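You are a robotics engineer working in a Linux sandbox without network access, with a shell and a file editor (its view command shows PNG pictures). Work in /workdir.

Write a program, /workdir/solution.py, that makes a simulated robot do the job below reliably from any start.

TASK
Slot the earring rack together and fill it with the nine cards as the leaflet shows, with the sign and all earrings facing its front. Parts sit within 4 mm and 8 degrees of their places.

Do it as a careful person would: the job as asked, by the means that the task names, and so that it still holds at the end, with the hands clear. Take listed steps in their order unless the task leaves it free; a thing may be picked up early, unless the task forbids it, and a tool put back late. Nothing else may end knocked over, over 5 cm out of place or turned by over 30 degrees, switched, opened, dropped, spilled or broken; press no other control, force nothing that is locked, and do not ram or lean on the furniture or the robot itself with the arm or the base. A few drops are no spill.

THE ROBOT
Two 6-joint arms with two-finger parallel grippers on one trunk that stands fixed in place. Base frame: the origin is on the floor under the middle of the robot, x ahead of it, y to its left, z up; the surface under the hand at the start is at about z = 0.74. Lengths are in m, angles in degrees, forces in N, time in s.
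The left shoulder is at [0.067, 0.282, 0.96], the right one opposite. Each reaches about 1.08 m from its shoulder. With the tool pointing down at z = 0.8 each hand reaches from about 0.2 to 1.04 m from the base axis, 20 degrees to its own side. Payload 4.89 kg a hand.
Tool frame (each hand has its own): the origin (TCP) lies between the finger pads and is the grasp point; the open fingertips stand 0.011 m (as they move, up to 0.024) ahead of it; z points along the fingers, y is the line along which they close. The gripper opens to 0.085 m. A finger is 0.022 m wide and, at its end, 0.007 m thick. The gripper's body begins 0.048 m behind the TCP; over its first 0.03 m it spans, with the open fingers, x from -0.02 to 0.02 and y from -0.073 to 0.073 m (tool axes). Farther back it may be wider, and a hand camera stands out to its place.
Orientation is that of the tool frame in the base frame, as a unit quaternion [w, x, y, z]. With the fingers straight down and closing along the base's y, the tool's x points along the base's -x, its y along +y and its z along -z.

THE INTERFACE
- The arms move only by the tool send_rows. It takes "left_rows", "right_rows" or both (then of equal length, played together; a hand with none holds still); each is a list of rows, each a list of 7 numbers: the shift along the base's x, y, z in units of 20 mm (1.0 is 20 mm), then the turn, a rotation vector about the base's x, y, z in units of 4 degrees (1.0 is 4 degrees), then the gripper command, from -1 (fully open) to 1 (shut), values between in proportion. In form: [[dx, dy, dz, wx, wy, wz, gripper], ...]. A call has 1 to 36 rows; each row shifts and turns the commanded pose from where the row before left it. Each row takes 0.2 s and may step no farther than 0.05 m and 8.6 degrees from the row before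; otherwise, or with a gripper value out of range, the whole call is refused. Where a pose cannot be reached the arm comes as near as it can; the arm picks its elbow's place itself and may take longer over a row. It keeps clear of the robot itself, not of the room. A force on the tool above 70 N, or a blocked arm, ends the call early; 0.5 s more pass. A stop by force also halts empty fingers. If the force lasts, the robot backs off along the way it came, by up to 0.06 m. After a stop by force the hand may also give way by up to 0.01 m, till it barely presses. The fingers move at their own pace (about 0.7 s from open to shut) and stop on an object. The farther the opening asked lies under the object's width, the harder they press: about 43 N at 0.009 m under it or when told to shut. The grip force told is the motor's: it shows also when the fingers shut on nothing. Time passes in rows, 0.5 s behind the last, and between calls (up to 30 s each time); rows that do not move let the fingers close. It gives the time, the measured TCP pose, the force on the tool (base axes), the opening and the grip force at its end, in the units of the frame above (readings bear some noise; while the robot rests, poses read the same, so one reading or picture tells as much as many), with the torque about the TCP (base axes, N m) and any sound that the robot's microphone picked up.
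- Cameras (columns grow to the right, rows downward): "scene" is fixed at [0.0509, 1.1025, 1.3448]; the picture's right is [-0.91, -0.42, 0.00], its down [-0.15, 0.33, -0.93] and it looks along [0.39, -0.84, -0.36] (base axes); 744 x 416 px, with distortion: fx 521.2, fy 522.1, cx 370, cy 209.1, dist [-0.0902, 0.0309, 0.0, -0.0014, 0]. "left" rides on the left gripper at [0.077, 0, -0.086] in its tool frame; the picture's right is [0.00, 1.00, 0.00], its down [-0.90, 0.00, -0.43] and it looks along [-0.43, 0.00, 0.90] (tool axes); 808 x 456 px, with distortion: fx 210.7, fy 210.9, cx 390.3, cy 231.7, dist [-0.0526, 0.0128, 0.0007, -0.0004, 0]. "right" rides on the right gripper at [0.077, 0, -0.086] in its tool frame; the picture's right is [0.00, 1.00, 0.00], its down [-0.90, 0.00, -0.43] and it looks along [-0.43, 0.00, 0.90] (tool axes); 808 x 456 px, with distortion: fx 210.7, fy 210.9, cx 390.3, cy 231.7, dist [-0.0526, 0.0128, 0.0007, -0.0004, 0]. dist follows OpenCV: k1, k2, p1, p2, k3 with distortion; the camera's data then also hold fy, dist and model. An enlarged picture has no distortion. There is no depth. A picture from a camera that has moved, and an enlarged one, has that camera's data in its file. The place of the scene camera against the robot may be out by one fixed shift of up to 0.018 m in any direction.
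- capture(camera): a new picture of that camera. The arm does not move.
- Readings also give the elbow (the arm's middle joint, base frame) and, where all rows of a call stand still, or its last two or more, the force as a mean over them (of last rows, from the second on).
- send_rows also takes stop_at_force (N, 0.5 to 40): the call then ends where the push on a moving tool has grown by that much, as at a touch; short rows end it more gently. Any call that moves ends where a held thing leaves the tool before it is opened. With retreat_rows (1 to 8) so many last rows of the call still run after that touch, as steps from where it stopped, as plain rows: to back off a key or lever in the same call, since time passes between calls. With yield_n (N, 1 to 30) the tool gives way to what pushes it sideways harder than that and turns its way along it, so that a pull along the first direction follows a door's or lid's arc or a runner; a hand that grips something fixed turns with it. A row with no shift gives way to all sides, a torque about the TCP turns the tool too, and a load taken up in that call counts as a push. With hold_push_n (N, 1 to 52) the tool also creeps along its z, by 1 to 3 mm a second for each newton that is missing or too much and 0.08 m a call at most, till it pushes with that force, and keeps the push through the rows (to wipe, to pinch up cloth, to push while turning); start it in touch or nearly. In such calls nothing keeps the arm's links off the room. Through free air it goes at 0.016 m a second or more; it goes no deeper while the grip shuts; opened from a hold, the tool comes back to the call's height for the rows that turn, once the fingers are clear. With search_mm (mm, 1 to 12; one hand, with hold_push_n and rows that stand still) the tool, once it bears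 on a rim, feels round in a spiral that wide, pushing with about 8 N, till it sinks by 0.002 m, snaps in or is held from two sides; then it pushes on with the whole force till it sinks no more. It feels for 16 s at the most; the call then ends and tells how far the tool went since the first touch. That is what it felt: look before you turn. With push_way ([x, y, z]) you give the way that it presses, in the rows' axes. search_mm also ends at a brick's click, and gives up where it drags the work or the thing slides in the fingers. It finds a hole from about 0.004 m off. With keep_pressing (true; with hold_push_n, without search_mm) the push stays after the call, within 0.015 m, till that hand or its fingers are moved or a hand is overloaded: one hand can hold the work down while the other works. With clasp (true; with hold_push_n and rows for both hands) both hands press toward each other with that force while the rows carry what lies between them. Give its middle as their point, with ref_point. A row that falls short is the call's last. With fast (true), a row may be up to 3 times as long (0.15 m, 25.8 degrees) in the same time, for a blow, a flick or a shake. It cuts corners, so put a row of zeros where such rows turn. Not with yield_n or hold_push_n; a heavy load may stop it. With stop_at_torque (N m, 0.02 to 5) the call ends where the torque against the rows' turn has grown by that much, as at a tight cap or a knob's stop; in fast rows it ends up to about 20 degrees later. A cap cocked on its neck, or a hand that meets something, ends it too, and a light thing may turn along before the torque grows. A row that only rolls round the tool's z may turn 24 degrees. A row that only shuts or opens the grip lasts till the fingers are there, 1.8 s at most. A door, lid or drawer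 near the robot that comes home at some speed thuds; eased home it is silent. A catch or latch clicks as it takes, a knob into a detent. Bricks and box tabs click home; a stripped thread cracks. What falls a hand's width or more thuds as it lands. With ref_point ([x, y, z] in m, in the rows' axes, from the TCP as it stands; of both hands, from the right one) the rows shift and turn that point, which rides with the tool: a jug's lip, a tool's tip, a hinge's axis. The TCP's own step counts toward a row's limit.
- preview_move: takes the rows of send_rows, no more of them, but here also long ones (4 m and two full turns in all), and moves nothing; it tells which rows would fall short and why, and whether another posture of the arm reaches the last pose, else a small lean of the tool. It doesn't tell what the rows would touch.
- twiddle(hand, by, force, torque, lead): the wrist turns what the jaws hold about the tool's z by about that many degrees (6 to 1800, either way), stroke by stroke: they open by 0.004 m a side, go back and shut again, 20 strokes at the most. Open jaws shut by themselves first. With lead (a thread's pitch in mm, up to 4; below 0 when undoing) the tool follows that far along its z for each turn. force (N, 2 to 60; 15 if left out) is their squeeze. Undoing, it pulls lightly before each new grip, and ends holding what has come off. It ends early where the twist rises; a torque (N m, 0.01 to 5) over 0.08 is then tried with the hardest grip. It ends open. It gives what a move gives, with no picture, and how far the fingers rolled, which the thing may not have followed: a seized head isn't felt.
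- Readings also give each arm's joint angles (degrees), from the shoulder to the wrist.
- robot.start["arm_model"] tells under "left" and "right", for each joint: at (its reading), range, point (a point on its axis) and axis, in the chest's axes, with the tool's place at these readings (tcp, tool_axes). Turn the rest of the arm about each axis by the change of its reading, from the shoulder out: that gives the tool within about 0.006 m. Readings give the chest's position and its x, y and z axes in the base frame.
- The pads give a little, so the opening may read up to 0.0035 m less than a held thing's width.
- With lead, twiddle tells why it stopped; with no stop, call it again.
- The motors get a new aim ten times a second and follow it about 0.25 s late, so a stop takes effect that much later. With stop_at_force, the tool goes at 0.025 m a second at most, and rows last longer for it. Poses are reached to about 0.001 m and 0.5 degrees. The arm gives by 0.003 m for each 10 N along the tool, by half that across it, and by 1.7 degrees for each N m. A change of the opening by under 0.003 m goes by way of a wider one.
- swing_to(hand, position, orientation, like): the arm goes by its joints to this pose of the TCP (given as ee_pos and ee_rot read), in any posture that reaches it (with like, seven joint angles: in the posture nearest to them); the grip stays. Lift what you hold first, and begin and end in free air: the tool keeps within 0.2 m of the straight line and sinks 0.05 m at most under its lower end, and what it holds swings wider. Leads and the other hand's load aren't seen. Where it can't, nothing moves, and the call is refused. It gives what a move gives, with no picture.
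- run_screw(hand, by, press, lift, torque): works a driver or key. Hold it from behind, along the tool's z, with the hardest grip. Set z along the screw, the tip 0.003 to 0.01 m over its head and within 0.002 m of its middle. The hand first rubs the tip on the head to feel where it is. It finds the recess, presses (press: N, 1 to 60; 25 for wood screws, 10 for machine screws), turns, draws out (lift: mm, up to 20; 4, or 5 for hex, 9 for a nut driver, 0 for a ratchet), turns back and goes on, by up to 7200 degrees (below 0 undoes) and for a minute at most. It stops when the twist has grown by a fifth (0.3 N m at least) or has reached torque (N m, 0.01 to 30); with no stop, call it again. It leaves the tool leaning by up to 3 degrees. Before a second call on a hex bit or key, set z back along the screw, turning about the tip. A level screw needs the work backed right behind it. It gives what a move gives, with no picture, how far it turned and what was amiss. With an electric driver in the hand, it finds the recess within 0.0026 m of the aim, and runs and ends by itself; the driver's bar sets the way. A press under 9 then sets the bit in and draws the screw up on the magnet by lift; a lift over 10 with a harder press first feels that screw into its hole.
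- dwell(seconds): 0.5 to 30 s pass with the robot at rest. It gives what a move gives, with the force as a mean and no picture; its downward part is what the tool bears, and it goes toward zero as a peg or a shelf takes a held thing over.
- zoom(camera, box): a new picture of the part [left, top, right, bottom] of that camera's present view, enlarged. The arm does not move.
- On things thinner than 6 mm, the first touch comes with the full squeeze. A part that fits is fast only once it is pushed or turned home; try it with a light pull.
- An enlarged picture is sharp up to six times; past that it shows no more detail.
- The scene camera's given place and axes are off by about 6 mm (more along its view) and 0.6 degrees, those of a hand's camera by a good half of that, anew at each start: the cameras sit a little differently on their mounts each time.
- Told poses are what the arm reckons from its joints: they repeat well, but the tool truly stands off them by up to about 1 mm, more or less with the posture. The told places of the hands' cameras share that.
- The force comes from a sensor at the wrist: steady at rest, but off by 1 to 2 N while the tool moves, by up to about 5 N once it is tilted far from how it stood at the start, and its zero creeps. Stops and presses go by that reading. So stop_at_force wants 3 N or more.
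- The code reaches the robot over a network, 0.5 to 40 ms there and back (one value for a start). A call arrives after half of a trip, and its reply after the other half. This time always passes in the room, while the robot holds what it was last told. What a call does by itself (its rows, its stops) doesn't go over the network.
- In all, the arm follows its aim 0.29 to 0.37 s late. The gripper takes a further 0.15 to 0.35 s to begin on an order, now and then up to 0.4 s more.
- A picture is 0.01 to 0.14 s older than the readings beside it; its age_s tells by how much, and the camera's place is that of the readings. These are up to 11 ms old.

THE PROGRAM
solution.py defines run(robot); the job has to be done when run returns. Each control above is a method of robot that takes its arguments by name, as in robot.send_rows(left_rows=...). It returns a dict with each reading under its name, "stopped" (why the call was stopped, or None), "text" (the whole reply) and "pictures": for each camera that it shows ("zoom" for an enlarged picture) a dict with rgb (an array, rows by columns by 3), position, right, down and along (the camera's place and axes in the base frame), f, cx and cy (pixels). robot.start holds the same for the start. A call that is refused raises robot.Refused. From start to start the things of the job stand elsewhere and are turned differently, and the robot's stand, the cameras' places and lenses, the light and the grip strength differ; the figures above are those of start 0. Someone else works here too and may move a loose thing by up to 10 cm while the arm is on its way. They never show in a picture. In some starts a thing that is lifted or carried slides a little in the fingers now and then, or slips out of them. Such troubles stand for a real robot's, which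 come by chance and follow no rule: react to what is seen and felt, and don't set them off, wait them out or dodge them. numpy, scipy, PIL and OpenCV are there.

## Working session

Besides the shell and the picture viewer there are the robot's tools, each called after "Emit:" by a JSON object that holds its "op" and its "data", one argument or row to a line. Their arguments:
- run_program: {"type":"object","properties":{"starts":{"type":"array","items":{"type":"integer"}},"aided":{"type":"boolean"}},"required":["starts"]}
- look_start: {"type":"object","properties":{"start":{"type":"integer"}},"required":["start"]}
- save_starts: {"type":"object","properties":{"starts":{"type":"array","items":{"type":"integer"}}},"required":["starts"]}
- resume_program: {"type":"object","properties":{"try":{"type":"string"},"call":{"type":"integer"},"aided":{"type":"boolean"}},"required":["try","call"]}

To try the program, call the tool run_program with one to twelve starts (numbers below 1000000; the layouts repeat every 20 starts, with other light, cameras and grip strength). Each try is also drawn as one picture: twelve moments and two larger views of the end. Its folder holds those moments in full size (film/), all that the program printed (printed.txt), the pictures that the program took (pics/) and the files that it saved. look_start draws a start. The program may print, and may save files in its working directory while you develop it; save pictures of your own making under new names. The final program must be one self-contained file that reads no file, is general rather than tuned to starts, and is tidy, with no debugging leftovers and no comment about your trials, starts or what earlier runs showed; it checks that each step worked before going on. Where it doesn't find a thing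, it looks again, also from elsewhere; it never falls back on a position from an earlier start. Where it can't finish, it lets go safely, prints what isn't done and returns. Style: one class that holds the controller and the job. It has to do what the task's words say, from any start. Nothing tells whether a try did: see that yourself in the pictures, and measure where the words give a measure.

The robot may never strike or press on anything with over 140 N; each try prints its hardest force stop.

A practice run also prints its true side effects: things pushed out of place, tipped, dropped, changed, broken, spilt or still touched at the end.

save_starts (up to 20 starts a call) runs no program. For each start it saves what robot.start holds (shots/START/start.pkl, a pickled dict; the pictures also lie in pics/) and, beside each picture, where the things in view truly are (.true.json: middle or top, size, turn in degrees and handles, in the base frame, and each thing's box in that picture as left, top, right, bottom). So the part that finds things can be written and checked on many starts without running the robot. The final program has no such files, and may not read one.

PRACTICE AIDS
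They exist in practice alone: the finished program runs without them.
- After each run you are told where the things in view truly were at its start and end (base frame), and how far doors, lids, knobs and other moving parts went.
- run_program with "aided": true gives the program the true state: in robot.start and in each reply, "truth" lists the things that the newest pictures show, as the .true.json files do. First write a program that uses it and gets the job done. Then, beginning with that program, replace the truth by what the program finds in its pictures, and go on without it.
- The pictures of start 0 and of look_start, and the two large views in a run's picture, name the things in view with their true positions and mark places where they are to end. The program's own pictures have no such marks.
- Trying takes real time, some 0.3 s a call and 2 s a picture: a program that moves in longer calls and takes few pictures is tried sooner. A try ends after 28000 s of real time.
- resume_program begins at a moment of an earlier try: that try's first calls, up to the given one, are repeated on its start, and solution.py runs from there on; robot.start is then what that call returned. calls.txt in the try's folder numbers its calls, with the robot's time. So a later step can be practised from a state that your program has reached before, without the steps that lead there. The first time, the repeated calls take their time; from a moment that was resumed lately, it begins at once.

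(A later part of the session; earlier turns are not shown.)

```bash
cd /workdir && wc -l src/*.py && cat src/p0_head.py
```

```text
   117 src/dbg.py
   345 src/p0_head.py
   399 src/p1_motion.py
   166 src/p2_find.py
   234 src/p3_stock.py
   516 src/p4_job.py
  1777 total
"""Slots the earring rack together and fills it with the nine cards, as its leaflet shows.

Lengths are in millimetres and angles in degrees; a pose is a 4 x 4 matrix in the robot's base frame.
Every part has its own frame: x along the rack's width, y towards its back, z up.
"""
import itertools
from types import SimpleNamespace

import cv2
import numpy as np
from scipy.optimize import least_squares
from scipy.spatial.transform import Rotation


def shift(x=0.0, y=0.0, z=0.0):
    pose = np.eye(4)
    pose[:3, 3] = x, y, z
    return pose


def turn(x=0.0, y=0.0, z=0.0):
    """The pose that turns by this rotation vector."""
    pose = np.eye(4)
    pose[:3, :3] = Rotation.from_rotvec([x, y, z], degrees=True).as_matrix()
    return pose


def to_pose(six):
    return shift(*six[:3]) @ turn(*six[3:])


def to_six(pose):
    return np.r_[pose[:3, 3], Rotation.from_matrix(pose[:3, :3]).as_rotvec(degrees=True)]


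def inv(pose):
    return np.linalg.inv(pose)


def carry(pose, points):
    return np.asarray(points, float) @ pose[:3, :3].T + pose[:3, 3]


def unit(vector):
    return vector / np.maximum(np.linalg.norm(vector, axis=-1, keepdims=True), 1e-9)


def heading(pose):
    return np.degrees(np.arctan2(pose[1, 0], pose[0, 0]))


def upright(pose):
    return shift(*pose[:3, 3]) @ turn(z=heading(pose))


def stance(pose):
    """A pose without the slight lean that a part has in its slot."""
    return upright(pose) if pose[2, 2] > np.cos(np.radians(3.5)) else pose


def grid(xs, ys, zs):
    return np.array(list(itertools.product(xs, ys, zs)), float).reshape(-1, 3)


def rectangle(half_x, half_y, z, x=0.0, y=0.0):
    return np.array([[x + i * half_x, y + j * half_y, z] for i, j in ((-1, -1), (1, -1), (1, 1), (-1, 1))])


def rim(half_x, half_y, z):
    """Points some 20 mm apart round a rectangle."""
    xs, ys = (np.linspace(-half, half, int(half / 10) + 2) for half in (half_x, half_y))
    return np.r_[grid(xs, (-half_y, half_y), [z]), grid((-half_x, half_x), ys[1:-1], [z])]


def loft(first, second, first_cap, second_cap):
    """Edges (both ends and the normals of both faces) of the walls between two polygons."""
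    ahead = np.roll(first, -1, axis=0)
    walls = unit(np.cross(ahead - first, second - first))
    edges = []
    for k, wall in enumerate(walls):
        edges.append([first[k], ahead[k], wall, first_cap])
        edges.append([second[k], second[(k + 1) % len(walls)], wall, second_cap])
        edges.append([first[k], second[k], wall, walls[k - 1]])
    return np.array(edges, float)


def block(half_x, half_y, low, high):
    return loft(rectangle(half_x, half_y, low), rectangle(half_x, half_y, high), (0, 0, -1), (0, 0, 1))


def flat(half_x, half_y, z, x, y):
    """Edges of a rectangle on a face that looks up."""
    ends = rectangle(half_x, half_y, z, x, y)
    return np.array([[a, b, (0, 0, 1), (0, 0, 1)] for a, b in zip(ends, np.roll(ends, -1, axis=0))], float)


def slot(half_x, half_y, top, chamfer, x=0.0, y=0.0):
    """Edges of the chamfered mouth of a slot."""
    mouth = rectangle(half_x + chamfer, half_y + chamfer, top, x, y)
    throat = rectangle(half_x, half_y, top - chamfer, x, y)
    edges = loft(mouth, throat, (0, 0, 1), (0, 0, 0))
    return edges[np.arange(len(edges)) % 3 != 2]


def shape(edges, boxes):
    """A model: the edges that a picture may show, and boxes (low and high corner) that fill it."""
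    low, high = np.array(boxes, float).reshape(-1, 2, 3).transpose(1, 0, 2)
    return SimpleNamespace(edges=np.concatenate([np.zeros((0, 4, 3)), *edges]), centres=(low + high) / 2,
                           halves=np.abs(high - low) / 2, axes=np.tile(np.eye(3), (len(low), 1, 1)))


def solid(half_x, half_y, low, high):
    return shape([block(half_x, half_y, low, high)], [(-half_x, -half_y, low, half_x, half_y, high)])


def joined(members):
    """One model from pairs of a model and its pose."""
    columns = [(np.concatenate([carry(pose, model.edges[:, :2]), model.edges[:, 2:] @ pose[:3, :3].T], axis=1),
                carry(pose, model.centres), model.halves, model.axes @ pose[:3, :3].T)
               for model, pose in [(shape([], []), shift()), *members]]
    edges, centres, halves, axes = (np.concatenate(column) for column in zip(*columns))
    return SimpleNamespace(edges=edges, centres=centres, halves=halves, axes=axes)


def gap(first, second):
    """A lower bound, up to 30 mm, of the distance between two models."""
    offsets = first.centres[:, None] - second.centres
    outside = np.abs(np.einsum("jkl,ijl->ijk", second.axes, offsets)) - second.halves
    i, j = np.nonzero(outside.max(axis=2) - np.linalg.norm(first.halves, axis=1)[:, None] < 30)
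    a, b = first.axes[i], second.axes[j]
    ways = unit(np.concatenate([a, b, np.cross(a[:, :, None], b[:, None]).reshape(-1, 9, 3)], axis=1))
    extents = sum(np.einsum("pwk,pk->pw", np.abs(ways @ axes.transpose(0, 2, 1)), halves)
                  for axes, halves in ((a, first.halves[i]), (b, second.halves[j])))
    return (np.abs(np.einsum("pwk,pk->pw", ways, offsets[i, j])) - extents).max(axis=1).min(initial=30)


def corners(model):
    signs = grid((-1, 1), (-1, 1), (-1, 1))
    return (model.centres[:, None] + (signs * model.halves[:, None]) @ model.axes).reshape(-1, 3)


def middle(model):
    ends = model.edges[:, :2].reshape(-1, 3)
    return (ends.min(axis=0) + ends.max(axis=0)) / 2


def extent(model):
    return model.edges[:, :2].reshape(-1, 3).max(axis=0) - middle(model)


def along_edges(model, count):
    """Points spread evenly over a model's edges, and the edges' directions there."""
    ways = model.edges[:, 1] - model.edges[:, 0]
    lengths = np.r_[0, np.cumsum(np.linalg.norm(ways, axis=1))]
    edge, shares = np.divmod(np.interp((np.arange(count) + 0.3) * lengths[-1] / count, lengths, np.arange(len(lengths))), 1)
    return model.edges[edge.astype(int), 0] + shares[:, None] * ways[edge.astype(int)], unit(ways[edge.astype(int)])


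def within_boxes(model, count):
    """Points spread over a model's inside."""
    points = (corners(model).reshape(-1, 8, 3) + model.centres[:, None]).reshape(-1, 3) / 2
    areas = np.cumsum(np.repeat(model.halves.prod(axis=1) / model.halves.min(axis=1), 8))
    return points[np.searchsorted(areas, (np.arange(count) + 0.5) * areas[-1] / count)]


def fingertip(opening):
    """How far the fingertips stand ahead of the tool's origin."""
    return 11 + 13 * np.sqrt(max(1 - (opening / OPEN) ** 2, 0))


def hand_shape(opening, with_camera=True):
    half, tip = opening / 2, fingertip(opening)
    boxes = [(-39, -50, -190, 39, 50, -95), (-21, -45, -95, 21, 45, -46), (-58, -58, -300, 58, 58, -190)]
    boxes += [(30, -16, -135, 100, 16, -84)] * with_camera
    for side in (-1, 1):
        for x, inner, outer, back, front in (
                (11.5, -0.3, half + 9, tip - 15, tip), (12, -0.3, half + 13, tip - 42, tip - 15),
                (20, -3, half + 33, -48, tip - 37), (20, -12, 0.7 * half + 48, -95, tip - 57), (20, -12, 0.3 * half + 64, -95, tip - 70)):
            boxes.append((-x, side * max(half + inner, min(half - 0.3, 6)), back, x, side * outer, front))
    return shape([], boxes)


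def corner_shape(ahead, right):
    """The table and the two walls behind it."""
    return shape([], [(200, -900, TABLE - 40, 1400, 900, TABLE), (ahead, -900, 0, 1400, 900, 2000),
                      (-900, -1400, 0, 1400, right, 2000)])


def pointing(x, y, z, yaw=0.0, tilt=0.0):
    """A tool that points down, its camera on the side of -x; tilted away from that side, then turned about z."""
    return shift(x, y, z) @ turn(z=yaw) @ turn(y=180 - tilt)


def grasps(width, opening, spots, yaws, tilts):
    """Ways to hold an upright part from above: at spots (cost, and where the fingertips go), with tilts (cost, angle)."""
    return [SimpleNamespace(cost=cost + more, pose=pointing(*spot, yaw, tilt) @ shift(z=-24), width=width, opening=opening, shut=0)
            for cost, *spot in spots for yaw in yaws for more, tilt in tilts]


def pinches(model, axis, width, opening, spots, depth, cost=0, shut=0):
    """Ways to hold a part from any side: the fingers close along one of its axes, their tips this deep past a spot."""
    frame = {"x": turn(z=90), "y": shift(), "z": turn(x=90)}[axis]
    poses = [shift(*spot) @ frame @ turn(y=angle) @ turn(z=flip) @ shift(z=depth - fingertip(width))
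             for spot in spots for angle in range(0, 360, 15) for flip in (0, 180)]
    return [SimpleNamespace(cost=cost, pose=pose, width=width, opening=opening, shut=shut)
            for pose in poses if gap(joined([(hand_shape(width + 1), pose)]), model) > 0]


def panel_shape():
    outline, boxes, front = [(-70, 0)], [], -70
    for y, floor in STEPS:
        back = min(y + 20, 50)
        outline += [(front, floor + 6), (y - 12.5, floor + 6), (y - 11.3, floor + 4.8), (y - 11.3, floor),
                    (y + 11.3, floor), (y + 11.3, floor + 4.8), (y + 12.5, floor + 6), (back, floor + 6)]
        boxes += [(front, 0, 70, floor), (front, 0, y - 11.6, floor + 5.6), (y + 11.6, 0, 70, floor + 5.6)]
        front = back
    outline += [(50, 200), (56.5, 200), (57.7, 198.8), (57.7, 178), (62.3, 178), (62.3, 198.8), (63.5, 200),
                (70, 200), (70, 0)]
    boxes += [(50, 0, 70, 178), (50, 0, 57.4, 199.6), (62.6, 0, 70, 199.6)]
    right, left = (np.array([(x, y, z) for y, z in outline]) for x in (4.5, -4.5))
    return shape([loft(right, left, (1, 0, 0), (-1, 0, 0))], [(-4.5, a, b, 4.5, c, d) for a, b, c, d in boxes])


def notched(half_y, height, depth, slots=()):
    """A bar as wide as the rack, with a notch in its underside for each panel."""
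    outline = [(-112, 0)]
    for x in PANEL_XS:
        outline += [(x - 4.8, 0), (x - 4.8, depth), (x + 4.8, depth), (x + 4.8, 0)]
    outline += [(112, 0), (112, height), (-112, height)]
    front, back = (np.array([(x, y, z) for x, z in outline], float) for y in (-half_y, half_y))
    spans = ((-112, -89.8), (-80.2, 80.2), (89.8, 112))
    boxes = [(-112, -half_y, depth, 112, half_y, height - 1.7 * bool(slots))]
    return shape([loft(front, back, (0, -1, 0), (0, 1, 0)), *slots],
                 boxes + [(a, -half_y, 0, b, half_y, depth) for a, b in spans])


TABLE = 740.0
OPEN = 85.3
PANEL_XS = (-85.0, 85.0)
STEPS = ((-48.0, 30.0), (-8.0, 60.0), (32.0, 90.0))    # middle and floor of a panel's notches
SLOT_XS = (-64.0, 0.0, 64.0)
TRAY_SLOTS = grid((-72, 0, 72), (-40, 0, 40), [0])

# The origin is the middle of the underside; the base's lies on the level of its slots' floors.
BASE = shape([block(115, 80, -6, 12), flat(30, 4, 12.3, 0, -72)] + [slot(4.8, 70.3, 12, 1.2, x) for x in PANEL_XS],
             [(-115, -80, -6, 115, 80, 10.6)])
PANEL = panel_shape()
RAIL = notched(11, 23, 5, [slot(23.05, 0.9, 23, 1.5, x) for x in SLOT_XS])
CARD = shape([block(22.5, 0.7, 0, 64)], [(-22.5, -0.7, 0, 22.5, 0.7, 64)]
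             + [(x - 5, -5.1, 16, x + 5, -0.7, 38) for x in (-11, 11)])
SIGN = notched(2, 46, 6)
TRAY = shape([block(105, 58.5, -6, 10)] + [flat(23.1, 1.1, 10, x, y) for x, y, _ in TRAY_SLOTS], [(-105, -58.5, -6, 105, 58.5, 10)])
MODELS = {"base": BASE, "panel": PANEL, "rail": RAIL, "card": CARD, "sign": SIGN, "card holder": TRAY,
          "panel holder": solid(52, 80, -6, 10), "sign holder": solid(125, 25, -6, 10),
          "leaflet": joined([(solid(215, 1, 0, 308), turn(x=-30))])}
SAG = turn(x=2)    # a card leans forward in its slot under its earrings' weight
CARD_DEPTH = 11.0
HOVER = 32.0    # height over its seat's mouth to which a part is carried

RELEASE = 10.0    # by how much the fingers open to let a part go
STAND_OFF = 120.0    # how far a hand stays back while the other one travels
SEESAW = 34.0    # the angle at which a face-down card rests on one earring and one edge
RAISED = 40.0    # the angle to which it is then lifted by its other edge
TOLERANCE = (3, 3, 3, 5, 4, 4)    # how far a part may be seen to stand off its seat

# For each kind of part: how far it is lifted out, how deep it goes in, where its front is vividly coloured, the
# ways to hold it for putting it in, and further ways to take it up when it has fallen.
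SLIGHT_TILTS = [(abs(tilt) / 5, tilt) for tilt in (0, 10, -10, 20, -20)]
KINDS = {
    "panel": SimpleNamespace(
        lift=45, depth=12, marks=grid([], [], []),
        grasps=grasps(9, 30, [(0, 0, -6, 33), (3, 0, 34, 63), (4, 0, -46, 18)], [90],
                      [(abs(tilt - 15) / 8, tilt) for tilt in range(5, 60, 10)])
        + grasps(9, 30, [(8, 0, 60, 166)], (90, -90), [(abs(tilt) / 8, tilt) for tilt in range(-30, 31, 15)]),
        pinches=pinches(PANEL, "x", 9, 26, [(0, -52, 16), (0, 0, 16), (0, 52, 16), (0, 55, 75), (0, 60, 120), (0, 60, 170)], 5)
        + pinches(PANEL, "y", 20, 36, [(0, 60, 116), (0, 60, 150)], 3.3)),
    "rail": SimpleNamespace(
        lift=45, depth=6, marks=grid([], [], []),
        grasps=grasps(22, 42, [(0, 0, 0, 7), (3, 25, 0, 7), (3, -25, 0, 7)], (0, 180), SLIGHT_TILTS),
        pinches=pinches(RAIL, "y", 22, 38, grid((-50, 50), [0], [11.5]), 3) + pinches(RAIL, "z", 23, 38, grid((-50, 50), [0], [11.5]), 3)
        + pinches(RAIL, "y", 22, 38, grid((-95, 0, 95), [0], [11.5]), 3, 4) + pinches(RAIL, "z", 23, 38, grid((-95, 0, 95), [0], [11.5]), 3, 4)),
    "card": SimpleNamespace(
        lift=38, depth=CARD_DEPTH, marks=grid((-12, -10, 10, 12), [-5.3], (22, 25, 28)),
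        grasps=grasps(1.4, 17, [(0, 0, 0, 50), (1, 8, 0, 50), (1, -8, 0, 50)], (0, 180), SLIGHT_TILTS),
        pinches=pinches(CARD, "y", 1.4, 13, grid((-14, 0, 14), [0], (7, 57)), 3)
        + pinches(CARD, "x", 32, 39, [(0, -3, 26)], 2.1, 4, 26),
        edge_pinches=[grasp for grasp in pinches(CARD, "y", 1.4, 20, grid((-13, 13), [0], (4, 60)), 3)
                      if grasp.pose[0, 2] * grasp.pose[0, 3] < -33.5]),
    "sign": SimpleNamespace(
        lift=48, depth=22, marks=grid(range(-88, 89, 16), [-2.2], (14, 32)),
        grasps=grasps(4, 24, [(0, -10, 0, 23)], [0], SLIGHT_TILTS) + grasps(4, 24, [(0, 10, 0, 23)], [180], SLIGHT_TILTS),
        pinches=pinches(SIGN, "y", 4, 20, grid((-95, -50, 50, 95), [0], [23]), -5)
        + pinches(SIGN, "z", 46, 58, grid((-45, 45), [0], [23]), 1.7, 2)),
}

# The leaflet's steps: the parts and their places in the base's frame.
LEAFLET_STEPS = [
    ("panel", [shift(x) for x in PANEL_XS]),
    *(("rail", [shift(0, y, floor - 5), shift(0, y, floor - 5) @ turn(z=180)]) for y, floor in STEPS),
    *((colour + " card", [shift(x, y, floor + 18 - CARD_DEPTH) for x in SLOT_XS])
      for colour, (y, floor) in zip(("black", "white", "brown"), STEPS)),
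    ("sign", [shift(0, 60, 172)]),
]

# Colours as ranges of warmth, greenness and brightness (logarithms, against the table's).
TINTS = {"table": ((-0.3, 0.08), (-0.06, 0.06), (-9, 9)), "bare": ((-0.3, 0.08), (-0.06, 0.06), (-0.7, 0.7)),
         "grey": ((0.08, 0.33), (-0.08, 0.05), (-0.9, 9)),
         "paper": ((0.15, 0.6), (-0.04, 0.15), (-0.6, 9)), "wood": ((0.38, 0.82), (0.03, 0.2), (-1.2, 9)),
         "brown": ((0.82, 1.4), (-0.1, 0.1), (-9, 9)), "green": ((-0.3, 0.5), (0.1, 0.6), (-9, -0.4))}

# Points of each kind of thing that show a colour (weight above 0), or do not.
PROBES = {
    "base": [("brown", 1, rim(106, 71, 12)), ("brown", -1, rim(124, 89, 12))],
    "rail": [("wood", 1, rim(106, 6, 23)), ("wood", -1, rim(122, 22, 23))],
    "panel": [("wood", 0.6, grid([0], range(-60, 61, 20), [25])), ("wood", 0.6, grid([0], [60], (90, 140, 185)))],
    "panel holder": [("wood", -1, rim(55, 88, 25)), ("grey", 0.4, rim(45, 76, 10))],
    "sign": [("green", 0.7, grid(range(-90, 91, 15), [0], [28])), ("wood", 0.5, grid(range(-105, 106, 15), [0], [46]))],
    "sign holder": [("grey", 0.5, rim(119, 19, 10)), ("table", -0.3, rim(119, 19, 10)),
                    ("table", 0.3, rim(134, 34, 10)), ("grey", -0.5, rim(134, 34, 10))],
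    "card": [],
    "card holder": [("grey", 0.7, np.r_[rim(100, 52, 10), grid((-36, 36), range(-40, 41, 20), [10])]),
                    ("table", -0.5, rim(100, 52, 10)), ("table", 0.5, rim(115, 67, 10)), ("grey", -0.5, rim(115, 67, 10))],
    "leaflet": [(tint, weight, carry(turn(x=-30), points)) for tint, weight, points in (
        ("paper", 1, grid(range(-208, 209, 26), [0], (6, 100))), ("paper", 0.3, grid((-208, 208), [0], (200, 300))),
        ("paper", -1, np.r_[grid(range(-200, 201, 40), [0], [-10]), grid((-225, 225), [0], (6, 100, 200))]))],
}

# What there is to find: how many, the height of its origin over the table, and what stands in it.
STOCK = {"base": (1, 6, None, ()), "rail": (3, 0, None, ()), "leaflet": (1, 1, None, ()),
         "panel holder": (1, 6, "panel", ((-27, 0, 0), (27, 0, 0))), "sign holder": (1, 6, "sign", ((0, 0, 0),)),
         "card holder": (1, 6, "card", TRAY_SLOTS)}

CUBE_TURNS = np.array([turn(*vector) for vector in Rotation.create_group("O").as_rotvec(degrees=True)])
DIRECTIONS = 12    # into how many classes the directions of edges are sorted
CAMERA = shift(77, 0, -86.2) @ turn(y=-25.5) @ turn(z=90)    # a hand's camera in its tool frame
SIDE = {"left": 1, "right": -1}
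OTHER = {"left": "right", "right": "left"}
SHOULDER = {hand: np.array([60, 420 * side, 960]) for hand, side in SIDE.items()}
UPPER_ARM, FOREARM = 425.0, 392.0


class Setback(Exception):
    """A step did not work out."""
```

```bash
cd /workdir && cat src/p1_motion.py
```

```text
class RackBuilder:
    """Drives both arms: finds the parts, carries each to its place and checks that it sits there."""

    def __init__(self, robot):
        self.robot = robot
        self.now = robot.start
        self.lens = {hand: robot.start["pictures"][hand] for hand in SIDE}
        self.bias = {hand: np.zeros(3) for hand in SIDE}
        self.mount = {hand: np.eye(4) for hand in SIDE}
        self.lag = {hand: np.zeros(6) for hand in SIDE}
        self.jaws = {hand: OPEN for hand in SIDE}
        self.load = {hand: None for hand in SIDE}
        self.table_colour = {}
        self.corner = corner_shape(930, -560)
        self.lot = np.random.default_rng(0)
        self.things = []
        self.failed = []
        self.base = None
        for hand in SIDE:
            self.note_camera(hand, self.lens[hand])
        self.aim = {hand: self.tool(hand) for hand in SIDE}

    # ------------------------------------------------------------------ arms

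    def tool(self, hand):
        """The measured pose of a hand, on the same footing as the told poses of its camera."""
        w, x, y, z = self.now[hand + "_ee_rot"]
        pose = shift(*(1000 * np.array(self.now[hand + "_ee_pos"]) + self.bias[hand]))
        pose[:3, :3] = Rotation.from_quat([x, y, z, w]).as_matrix()
        return pose

    def opening(self, hand):
        return 1000 * self.now[hand + "_gripper_width"]

    @staticmethod
    def posture(hand, position, direction):
        """How the arm stands for a tool that points along direction: its wrist's joints, from the shoulder."""
        centre = position - 242 * direction - SHOULDER[hand]
        azimuth = np.arctan2(centre[1], centre[0]) + SIDE[hand] * np.arcsin(134 / max(np.hypot(*centre[:2]), 135))
        outward = np.array([np.cos(azimuth), np.sin(azimuth), 0])
        inward = SIDE[hand] * np.array([outward[1], -outward[0], 0])
        axis = SIDE[hand] * np.cross(inward, direction)
        centre = centre - 134 * inward
        joint = centre - 100 * unit(axis)
        return SimpleNamespace(centre=centre, joint=joint, axis=axis, inward=inward, span=np.linalg.norm(joint))

    def arm_shape(self, hand, pose):
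        """Boxes round the links of the arm whose hand is at this pose."""
        arm = self.posture(hand, pose[:3, 3], pose[:3, 2])
        along = (UPPER_ARM ** 2 - FOREARM ** 2 + arm.span ** 2) / (2 * arm.span)
        aside = SIDE[hand] * np.cross(arm.inward, unit(arm.joint)) * np.sqrt(max(UPPER_ARM ** 2 - along ** 2, 0))
        elbow = along * unit(arm.joint) + aside
        starts = np.array([np.zeros(3), elbow, elbow, arm.joint, arm.joint])
        ends = np.array([elbow, elbow + unit(arm.joint - elbow), arm.joint, arm.joint + [0, 0, 1], arm.centre])
        offsets, widths, radii = np.array([(138, 62, 62), (38, 100, 62), (7, 50, 50), (38, 96, 48), (134, 48, 50)]).T
        ways, across = unit(ends - starts), np.tile(arm.inward, (5, 1))
        return SimpleNamespace(edges=np.zeros((0, 4, 3)), axes=np.stack([ways, across, np.cross(ways, across)], axis=1),
                               centres=SHOULDER[hand] + (starts + ends) / 2 + offsets[:, None] * across,
                               halves=np.c_[np.linalg.norm(ends - starts, axis=1) / 2 + radii, widths, radii])

    def roll(self, hand, pose):
        """The angle of the last joint at this pose."""
        axis = self.posture(hand, pose[:3, 3], pose[:3, 2]).axis
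        return np.degrees(np.arctan2(axis @ pose[:3, 1], -axis @ pose[:3, 0]))

    def reaches(self, hand, pose, stretch=803):
        arm = self.posture(hand, pose[:3, 3], pose[:3, 2])
        return 190 < arm.span < stretch and np.linalg.norm(arm.axis) > 0.4 and abs(self.roll(hand, pose)) < 168

    def between(self, hand, start, end, speed):
        """Poses a row apart on a straight way that starts and ends gently and keeps the last joint in range."""
        rolls = self.roll(hand, start), self.roll(hand, end)

        def at(share):
            position = start[:3, 3] + share * (end[:3, 3] - start[:3, 3])
            z = unit(start[:3, 2] + share * (end[:3, 2] - start[:3, 2]))
            x = -unit(self.posture(hand, position, z).axis)
            pose = shift(*position)
            pose[:3, :3] = np.c_[x, np.cross(z, x), z]
            return pose @ turn(z=rolls[0] + share * (rolls[1] - rolls[0]))

        coarse = [at(share) for share in np.linspace(0, 1, 13)]
        angle = 12 * max(np.linalg.norm(to_six(inv(a) @ b)[3:]) for a, b in zip(coarse, coarse[1:]))
        count = int(np.ceil(1.5 * max(np.linalg.norm(end[:3, 3] - start[:3, 3]) / speed, angle / 8, 0.1)))
        return [at(share * share * (3 - 2 * share)) for share in np.arange(1, count + 1) / count]

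    def play(self, hand, poses, **options):
        """Sends the hand through these poses; tells whether it went all the way."""
        grip = float(np.clip(1 - 2 * self.jaws[hand] / OPEN, -1, 1))
        for first in range(0, len(poses), 36):
            rows = []
            for pose in poses[first:first + 36]:
                last, self.aim[hand] = self.aim[hand], pose
                rows.append([*((pose - last)[:3, 3] / 20).tolist(), *(to_six(pose @ inv(last))[3:] / 4).tolist(), grip])
            self.now = self.robot.send_rows(**{hand + "_rows": rows}, **options)
            if self.now["stopped"]:
                self.aim[hand], self.lag[hand] = self.tool(hand), np.zeros(6)
            self.check_loads()
            if self.now["stopped"]:
                return False
        miss = to_six(inv(self.aim[hand]) @ self.tool(hand))
        if np.abs(miss).max() > 7:
            return False
        self.lag[hand] += (1.0 if len(poses) > 12 else 0.5) * (miss - self.lag[hand])
        return True

    def holds(self, hand, grasp):
        return self.opening(hand) > grasp.shut + 0.35 * (grasp.width - grasp.shut)

    def check_loads(self):
        """Notices a part that has left the fingers."""
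        for hand, part in self.load.items():
            if part is not None and not self.holds(hand, part.grasp):
                part.pose, part.astray, self.load[hand] = self.tool(hand) @ part.held, True, None
                self.set_jaws(hand, part.grasp.opening)
                raise Setback("the %s slipped out of the fingers" % part.name)

    def move(self, hand, *stations, speed=45.0, rest=2, **options):
        poses = []
        for station in stations:
            poses += self.between(hand, poses[-1] if poses else self.aim[hand], station, speed)
        return self.play(hand, poses + poses[-1:] * rest, **options)

    def follow(self, hand, poses):
        if not self.play(hand, poses):
            raise Setback("the %s hand was held up: %s" % (hand, self.now["stopped"] or "it fell short"))

    def go(self, hand, goal, speed=45.0):
        self.follow(hand, self.between(hand, self.aim[hand], goal, speed))

    def set_jaws(self, hand, opening):
        self.jaws[hand] = opening
        self.play(hand, [self.aim[hand]])

    def corrected(self, hand, goal):
        """The aim that brings the measured pose to goal, as far as their difference has lasted over the last moves."""
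        return goal @ to_pose(-self.lag[hand])

    # ------------------------------------------------------------------ free ways

    def obstacles(self, *ignored):
        """All that stands on the table, as pairs of a model and its pose."""
        return [(thing.model, thing.pose) for thing in self.things
                if all(thing is not other for other in (*ignored, *self.load.values()))]

    def scenery(self, *ignored):
        return joined([(self.corner, shift()), *self.obstacles(*ignored)])

    def outline(self, hand):
        """The hand with what it holds."""
        part = self.load[hand]
        if part is None:
            return hand_shape(self.jaws[hand])
        return joined([(hand_shape(part.grasp.width), shift()), (part.model, part.held)])

    def swept(self, hand, poses, outline):
        """An arm and its hand's outline at all these poses."""
        return joined([(outline, pose) for pose in poses] + [(self.arm_shape(hand, pose), shift()) for pose in poses])

    def room(self, hand, poses, outline, scenery):
        """The least clearance of an arm over these poses; none at all where it cannot follow them."""
        if not all(self.reaches(hand, pose, 816) for pose in poses):
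            return -np.inf
        return gap(self.swept(hand, poses, outline), scenery)

    def keep_out(self, hand):
        """The space round an arm that the other one leaves free."""
        space = self.swept(hand, [self.aim[hand], shift(z=-45) @ self.aim[hand]], self.outline(hand))
        space.halves += 12
        return space

    def climb(self, hand, pose, outline, scenery):
        """Poses a row apart that lead up from pose, drawing in where the arm gets short or the room tight."""
        margin = min(self.room(hand, [pose], outline, scenery) - 0.3, 6)
        inward = np.degrees(np.arctan2(*(SHOULDER[hand] - pose[:3, 3])[1::-1]))
        steps = [np.array([0, 0, 15])] + [carry(turn(z=inward + swing), step) for step in ([6, 0, 15], [13, 0, 12], [18, 0, 4])
                                          for swing in (0, 35, -35, 70, -70)]
        poses = [pose]
        while poses[-1][2, 3] < 1190:
            stretch = max(self.posture(hand, poses[-1][:3, 3], pose[:3, 2]).span, 803)
            trials = ([shift(*(share * step)) @ poses[-1] for share in (0.5, 1)] for step in steps)
            way = next((way for way in trials if self.reaches(hand, way[1], stretch)
                        and self.room(hand, way, outline, scenery) > margin), None)
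            if way is None:
                break
            poses.append(way[1])
        return poses

    def route(self, hand, start, goal, outline, scenery):
        """Poses a row apart along the lowest free way up, across and down again; None if there is none."""
        ascents = [self.climb(hand, pose, outline, scenery) for pose in (start, goal)]
        for margin, height in itertools.product((18, 7), np.arange(min(start[2, 3], goal[2, 3]), 1220, 30)):
            up, down = (poses[:1 + sum(pose[2, 3] < height for pose in poses)] for poses in ascents)
            if self.room(hand, [up[-1], *self.between(hand, up[-1], down[-1], 24)], outline, scenery) > margin:
                return up + self.between(hand, up[-1], down[-1], 2.5 * margin) + down[::-1] + [goal]
        return None

    def pass_by(self, hand, goal):
        """Takes a hand to goal by a free way past the other arm; tells whether there is one."""
        if np.allclose(self.aim[hand], goal):
            return True
        other = self.keep_out(OTHER[hand])
        if self.room(hand, [goal], self.outline(hand), other) < 20:
            return False
        poses = self.route(hand, self.aim[hand], goal, self.outline(hand), joined([(self.scenery(), shift()), (other, shift())]))
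        if poses:
            self.follow(hand, poses)
        return bool(poses)

    def make_way(self, hand, goal):
        """Takes a hand to goal, if need be after the arms have withdrawn; tells whether there is a way."""
        for idle in (OTHER[hand], hand, OTHER[hand]):
            if self.pass_by(hand, goal):
                return True
            self.pass_by(idle, self.parking(idle))
        return self.pass_by(hand, goal)

    def travel(self, hand, goal):
        if not self.make_way(hand, goal):
            raise Setback("the %s hand has no free way" % hand)

    @staticmethod
    def parking(hand):
        return pointing(350, 350 * SIDE[hand], 1100)

    def park(self, hand):
        self.travel(hand, self.parking(hand))

    # ------------------------------------------------------------------ cameras

    @staticmethod
    def camera_pose(picture):
        pose = shift(*(1000 * np.asarray(picture["position"])))
        axes = np.c_[picture["right"], picture["down"], picture["along"]]
        pose[:3, :3] = Rotation.from_matrix(axes).as_matrix()
        return pose

    def note_camera(self, hand, picture):
        self.bias[hand] += (self.camera_pose(picture) @ inv(CAMERA) - self.tool(hand))[:3, 3]

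    def picture(self, hand, points=None, margin=8):
        """An enlarged picture of the hand's camera that takes in these points, or all that the hand leaves free."""
        lens = self.lens[hand]
        height, width = lens["rgb"].shape[:2]
        low, high = np.array([0.11 * width, 0]), np.array([0.86 * width, 0.75 * height])
        if points is not None:
            seen = carry(inv(self.tool(hand) @ CAMERA @ self.mount[hand]), points)
            seen[:, 2] = np.maximum(seen[:, 2], 0.3 * np.linalg.norm(seen[:, :2], axis=1) + 1)
            matrix = np.array([[lens["f"], 0, lens["cx"]], [0, lens["fy"], lens["cy"]], [0, 0, 1]])
            pixels = cv2.projectPoints(seen, np.zeros(3), np.zeros(3), matrix, lens["dist"])[0][:, 0]
            low = np.clip(pixels.min(axis=0) - margin, 0, [width - 20, height - 20])
            high = np.clip(pixels.max(axis=0) + margin, low + 20, [width, height])
        size = np.array([width, height]) * max(*((high - low) / [width, height]), 1 / 6)
        low = np.clip((low + high - size) / 2, 0, [width, height] - size)
        zoomed = self.robot.zoom(camera=hand, box=[int(v) for v in (*low, *(low + size))])["pictures"]["zoom"]
        self.note_camera(hand, zoomed)
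        return self.prepared(hand, zoomed, {side: (self.tool(side), self.opening(side)) for side in SIDE})

    def prepared(self, hand, picture, hands):
        smooth = cv2.GaussianBlur(np.sqrt(picture["rgb"].astype(np.float32) + 8), (0, 0), 0.8)
        slopes = [cv2.Sobel(smooth, cv2.CV_32F, *order, scale=0.125) for order in ((1, 0), (0, 1))]
        red, green, blue = np.log(cv2.GaussianBlur(picture["rgb"].astype(np.float32), (0, 0), 0.7) + 6).transpose(2, 0, 1)
        told = self.camera_pose(picture)
        outlines = joined([(hand_shape(opening, side != hand), tool) for side, (tool, opening) in hands.items()]
                          + [(self.arm_shape(OTHER[hand], hands[OTHER[hand]][0]), shift())])
        outlines.halves += [0.7, 0, 1.5]
        return SimpleNamespace(hand=hand, rgb=picture["rgb"], slopes=slopes, f=picture["f"], told=told, hands=outlines,
                               tools={side: tool for side, (tool, _) in hands.items()},
                               colours=np.dstack([red - blue, green - (red + blue) / 2, green]),
                               centre=np.array([picture["cx"], picture["cy"]]),
                               grain=max(float(np.median(np.linalg.norm(slopes[0], axis=2))), 0.015))

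    def eye(self, view):
        return view.told @ self.mount[view.hand]

    def project(self, view, points):
        """Pixels and depths of points."""
        seen = carry(inv(self.eye(view)), points)
        return view.centre + view.f * seen[..., :2] / np.maximum(seen[..., 2:], 1.0), seen[..., 2]

    def free_run(self, view, points, screens):
        """The share of the way from the camera to each point at which a hand or a screen (model, pose) is met."""
        eye, boxes = self.eye(view)[:3, 3], joined([(view.hands, shift()), *screens])
        eyes = np.einsum("bkl,bl->bk", boxes.axes, eye - boxes.centres)
        rays = ((points - eye) @ boxes.axes.reshape(-1, 3).T).reshape(-1, len(eyes), 3) + 1e-9
        first, second = (0.1 - boxes.halves - eyes) / rays, (boxes.halves - 0.1 - eyes) / rays
        enter, leave = np.minimum(first, second).max(axis=2), np.maximum(first, second).min(axis=2)
        return np.where((enter < leave) & (leave > 0), enter, np.inf).min(axis=1)

    def in_sight(self, view, points, screens=()):
        """Which points lie in the picture with neither a hand nor one of the screens before them."""
        pixels, depths = self.project(view, points)
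        clear = (depths > 20) & np.all((pixels > 4) & (pixels < np.array(view.rgb.shape[1::-1]) - 5), axis=1)
        clear[clear] = self.free_run(view, points[clear], screens) >= 1
        return clear

    def depth_image(self, view, screens):
        """For each pixel, the depth of the nearest hand or screen."""
        height, width = view.rgb.shape[:2]
        pixels = np.dstack(np.meshgrid(np.arange(2, width, 4), np.arange(2, height, 4)))
        rays = np.dstack([(pixels - view.centre) / view.f, np.ones(pixels.shape[:2])])
        depths = np.float32([self.free_run(view, carry(self.eye(view), row), screens) for row in rays])
        return cv2.resize(depths, (width, height), interpolation=cv2.INTER_NEAREST)

    # ------------------------------------------------------------------ fitting models to pictures

    def edge_samples(self, view, model, pose, frame, screens, span):
        """Along the visible edges: the edge strength across each, and how a move of frame shifts it (pixels)."""
        ends = carry(pose, model.edges[:, :2])
        eye = self.eye(view)[:3, 3]
        facing = np.einsum("ikj,ij->ik", model.edges[:, 2:] @ pose[:3, :3].T, unit(eye - ends.mean(axis=1)))
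        ends = ends[facing.max(axis=1) > 0.02]
        ways = ends[:, 1] - ends[:, 0]
        rays = ends.mean(axis=1) - eye
        lengths = view.f * np.linalg.norm(np.cross(ways, unit(rays)), axis=1) / np.linalg.norm(rays, axis=1)
        counts = np.where(lengths < 5, 0, np.clip(np.sqrt(lengths * 0.9), 1, 60)).astype(int)
        edge = np.repeat(np.arange(len(ends)), counts)
        shares = (np.arange(len(edge)) - np.repeat(np.cumsum(counts) - counts, counts) + 1) / (counts[edge] + 1)
        points = ends[edge, 0] + shares[:, None] * ways[edge]
        clear = self.in_sight(view, points, [(model, pose), *screens])
        points, ways = points[clear], unit(ways[edge[clear]])
        if not len(points):
            return np.zeros((0, 2 * span + 1)), np.zeros((0, 6))
        pixels = self.project(view, points)[0]
        along = unit(self.project(view, points + 0.1 * ways)[0] - pixels)
        across = along[:, ::-1] * [-1, 1]
        moves = [*frame[:3, :3].T, *(np.radians(np.cross(axis, points - frame[:3, 3])) for axis in frame[:3, :3].T)]
        rates = np.stack([np.sum((self.project(view, points + 0.01 * move)[0] - pixels) * across, axis=1) / 0.01
                          for move in moves], axis=1)
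        line = pixels[:, None] + np.arange(-span, span + 1)[:, None] * across[:, None]
        slope_u, slope_v = (sum(cv2.remap(slope, (line + k * along[:, None]).astype(np.float32), None, cv2.INTER_LINEAR)
                                for k in (-2, 0, 2)) / 3 for slope in view.slopes)
        normal, tangent = (np.linalg.norm(slope_u * way[:, 0, None, None] + slope_v * way[:, 1, None, None], axis=2)
                           for way in (across, along))
        return np.maximum(normal - 0.7 * tangent, 0) / view.grain, rates

    def sweep(self, views, model, pose, frame, screens, ranges):
        """The move of frame, within these ranges of its six freedoms, that lays the model best on the pictures' edges."""
        free = np.flatnonzero(ranges)
        ranges = np.asarray(ranges, float)[free]
        trials = np.array(list(itertools.product(np.linspace(-1, 1, {1: 61, 2: 41}.get(len(free), 25)), repeat=len(free))))
        scores = np.zeros(len(trials))
        for view in views:
            rates = self.edge_samples(view, model, pose, frame, screens, 1)[1][:, free] * ranges
            if not len(rates):
                continue
            widest = np.abs(rates).sum(axis=1)
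            span = int(min(widest.max(), 250)) + 2
            strength = self.edge_samples(view, model, pose, frame, screens, span)[0]
            blur = max(float(np.median(widest)) / 30, 0.7)
            peak = cv2.dilate(strength, np.ones((1, 2 * int(blur) + 1))) >= cv2.dilate(strength, np.ones((1, 2 * int(blur) + 3)))
            evidence = cv2.dilate(strength / (strength + 5), np.ones((1, 2 * int(blur) + 1))) * peak
            evidence = cv2.GaussianBlur(evidence, (2 * int(3 * blur) + 1, 1), blur).astype(np.float32)
            for chunk in range(0, len(rates), 200):
                places = np.clip(np.rint(rates[chunk:chunk + 200] @ trials.T).astype(int) + span, 0, 2 * span)
                scores += np.take_along_axis(evidence[chunk:chunk + 200], places, axis=1).sum(axis=0)
        best = np.zeros(6)
        best[free] = trials[np.argmax(scores * (1 - 0.01 * np.sum(trials ** 2, axis=1)))] * ranges
        return best

    def fit(self, views, model, pose, spread, search=None, screens=(), frame=None):
        """Fits a model to pictures. Spread and search are in the six freedoms of frame (by default the model's)."""
        frame = pose if frame is None else frame
        local, moved = inv(frame) @ pose, np.zeros(6)
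        if search is not None:
            for share in (1.0, 0.2):
                moved += self.sweep(views, model, frame @ to_pose(moved) @ local, frame @ to_pose(moved), screens,
                                    share * np.array(search))
        prior = 1 / np.square(spread)
        for window in (2.5, 2.0, 1.5, 1.2, 1.0, 1.0):
            now = frame @ to_pose(moved)
            samples = [self.edge_samples(view, model, now @ local, now, screens, 7) for view in views]
            strength, rates = (np.concatenate(column) for column in zip(*samples))
            middle, offsets = strength[:, 1:-1], np.arange(-6, 7)
            peaks = (middle > strength[:, :-2]) & (middle >= strength[:, 2:]) & (middle > 2)
            merit = peaks * middle / (middle + 5) * np.exp(-0.5 * (offsets / (1.5 * window)) ** 2)
            rows, best = np.arange(len(merit)), merit.argmax(axis=1)
            before, top, after = (strength[rows, best + k] for k in range(3))
            gaps = offsets[best] + 0.5 * (after - before) / np.maximum(2 * top - before - after, 1e-6)
            trust = peaks[rows, best] * top / (top + 5)
            step = np.zeros(6)
            for _ in range(4):
                weights = trust / (1 + ((gaps - rates @ step) / (0.6 * window)) ** 2) ** 2 / 0.7 ** 2
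                information = rates.T @ (weights[:, None] * rates)
                step = np.linalg.solve(information + np.diag(prior), rates.T @ (weights * gaps) - prior * moved)
            moved = to_six(to_pose(moved) @ to_pose(step))
        matched = (trust > 0.35) & (np.abs(gaps - rates @ step) < 1.3)
        return SimpleNamespace(pose=frame @ to_pose(moved) @ local, moved=moved, information=information,
                               match=matched.sum() / max(len(matched), 12), samples=len(matched),
                               doubt=np.sqrt(np.diag(np.linalg.inv(information + np.diag(prior)))))

    def fit_warily(self, views, model, pose, spread, searches, screens, frame=None):
        """Like fit, but it takes a pose that a wider search finds only if that is clearly better."""
        best = self.fit(views, model, pose, spread, None, screens, frame)
        for search in searches:
            if best.match < 0.88:
                wider = self.fit(views, model, pose, spread, search, screens, frame)
                best = wider if wider.match > best.match + 0.07 else best
        return best
```

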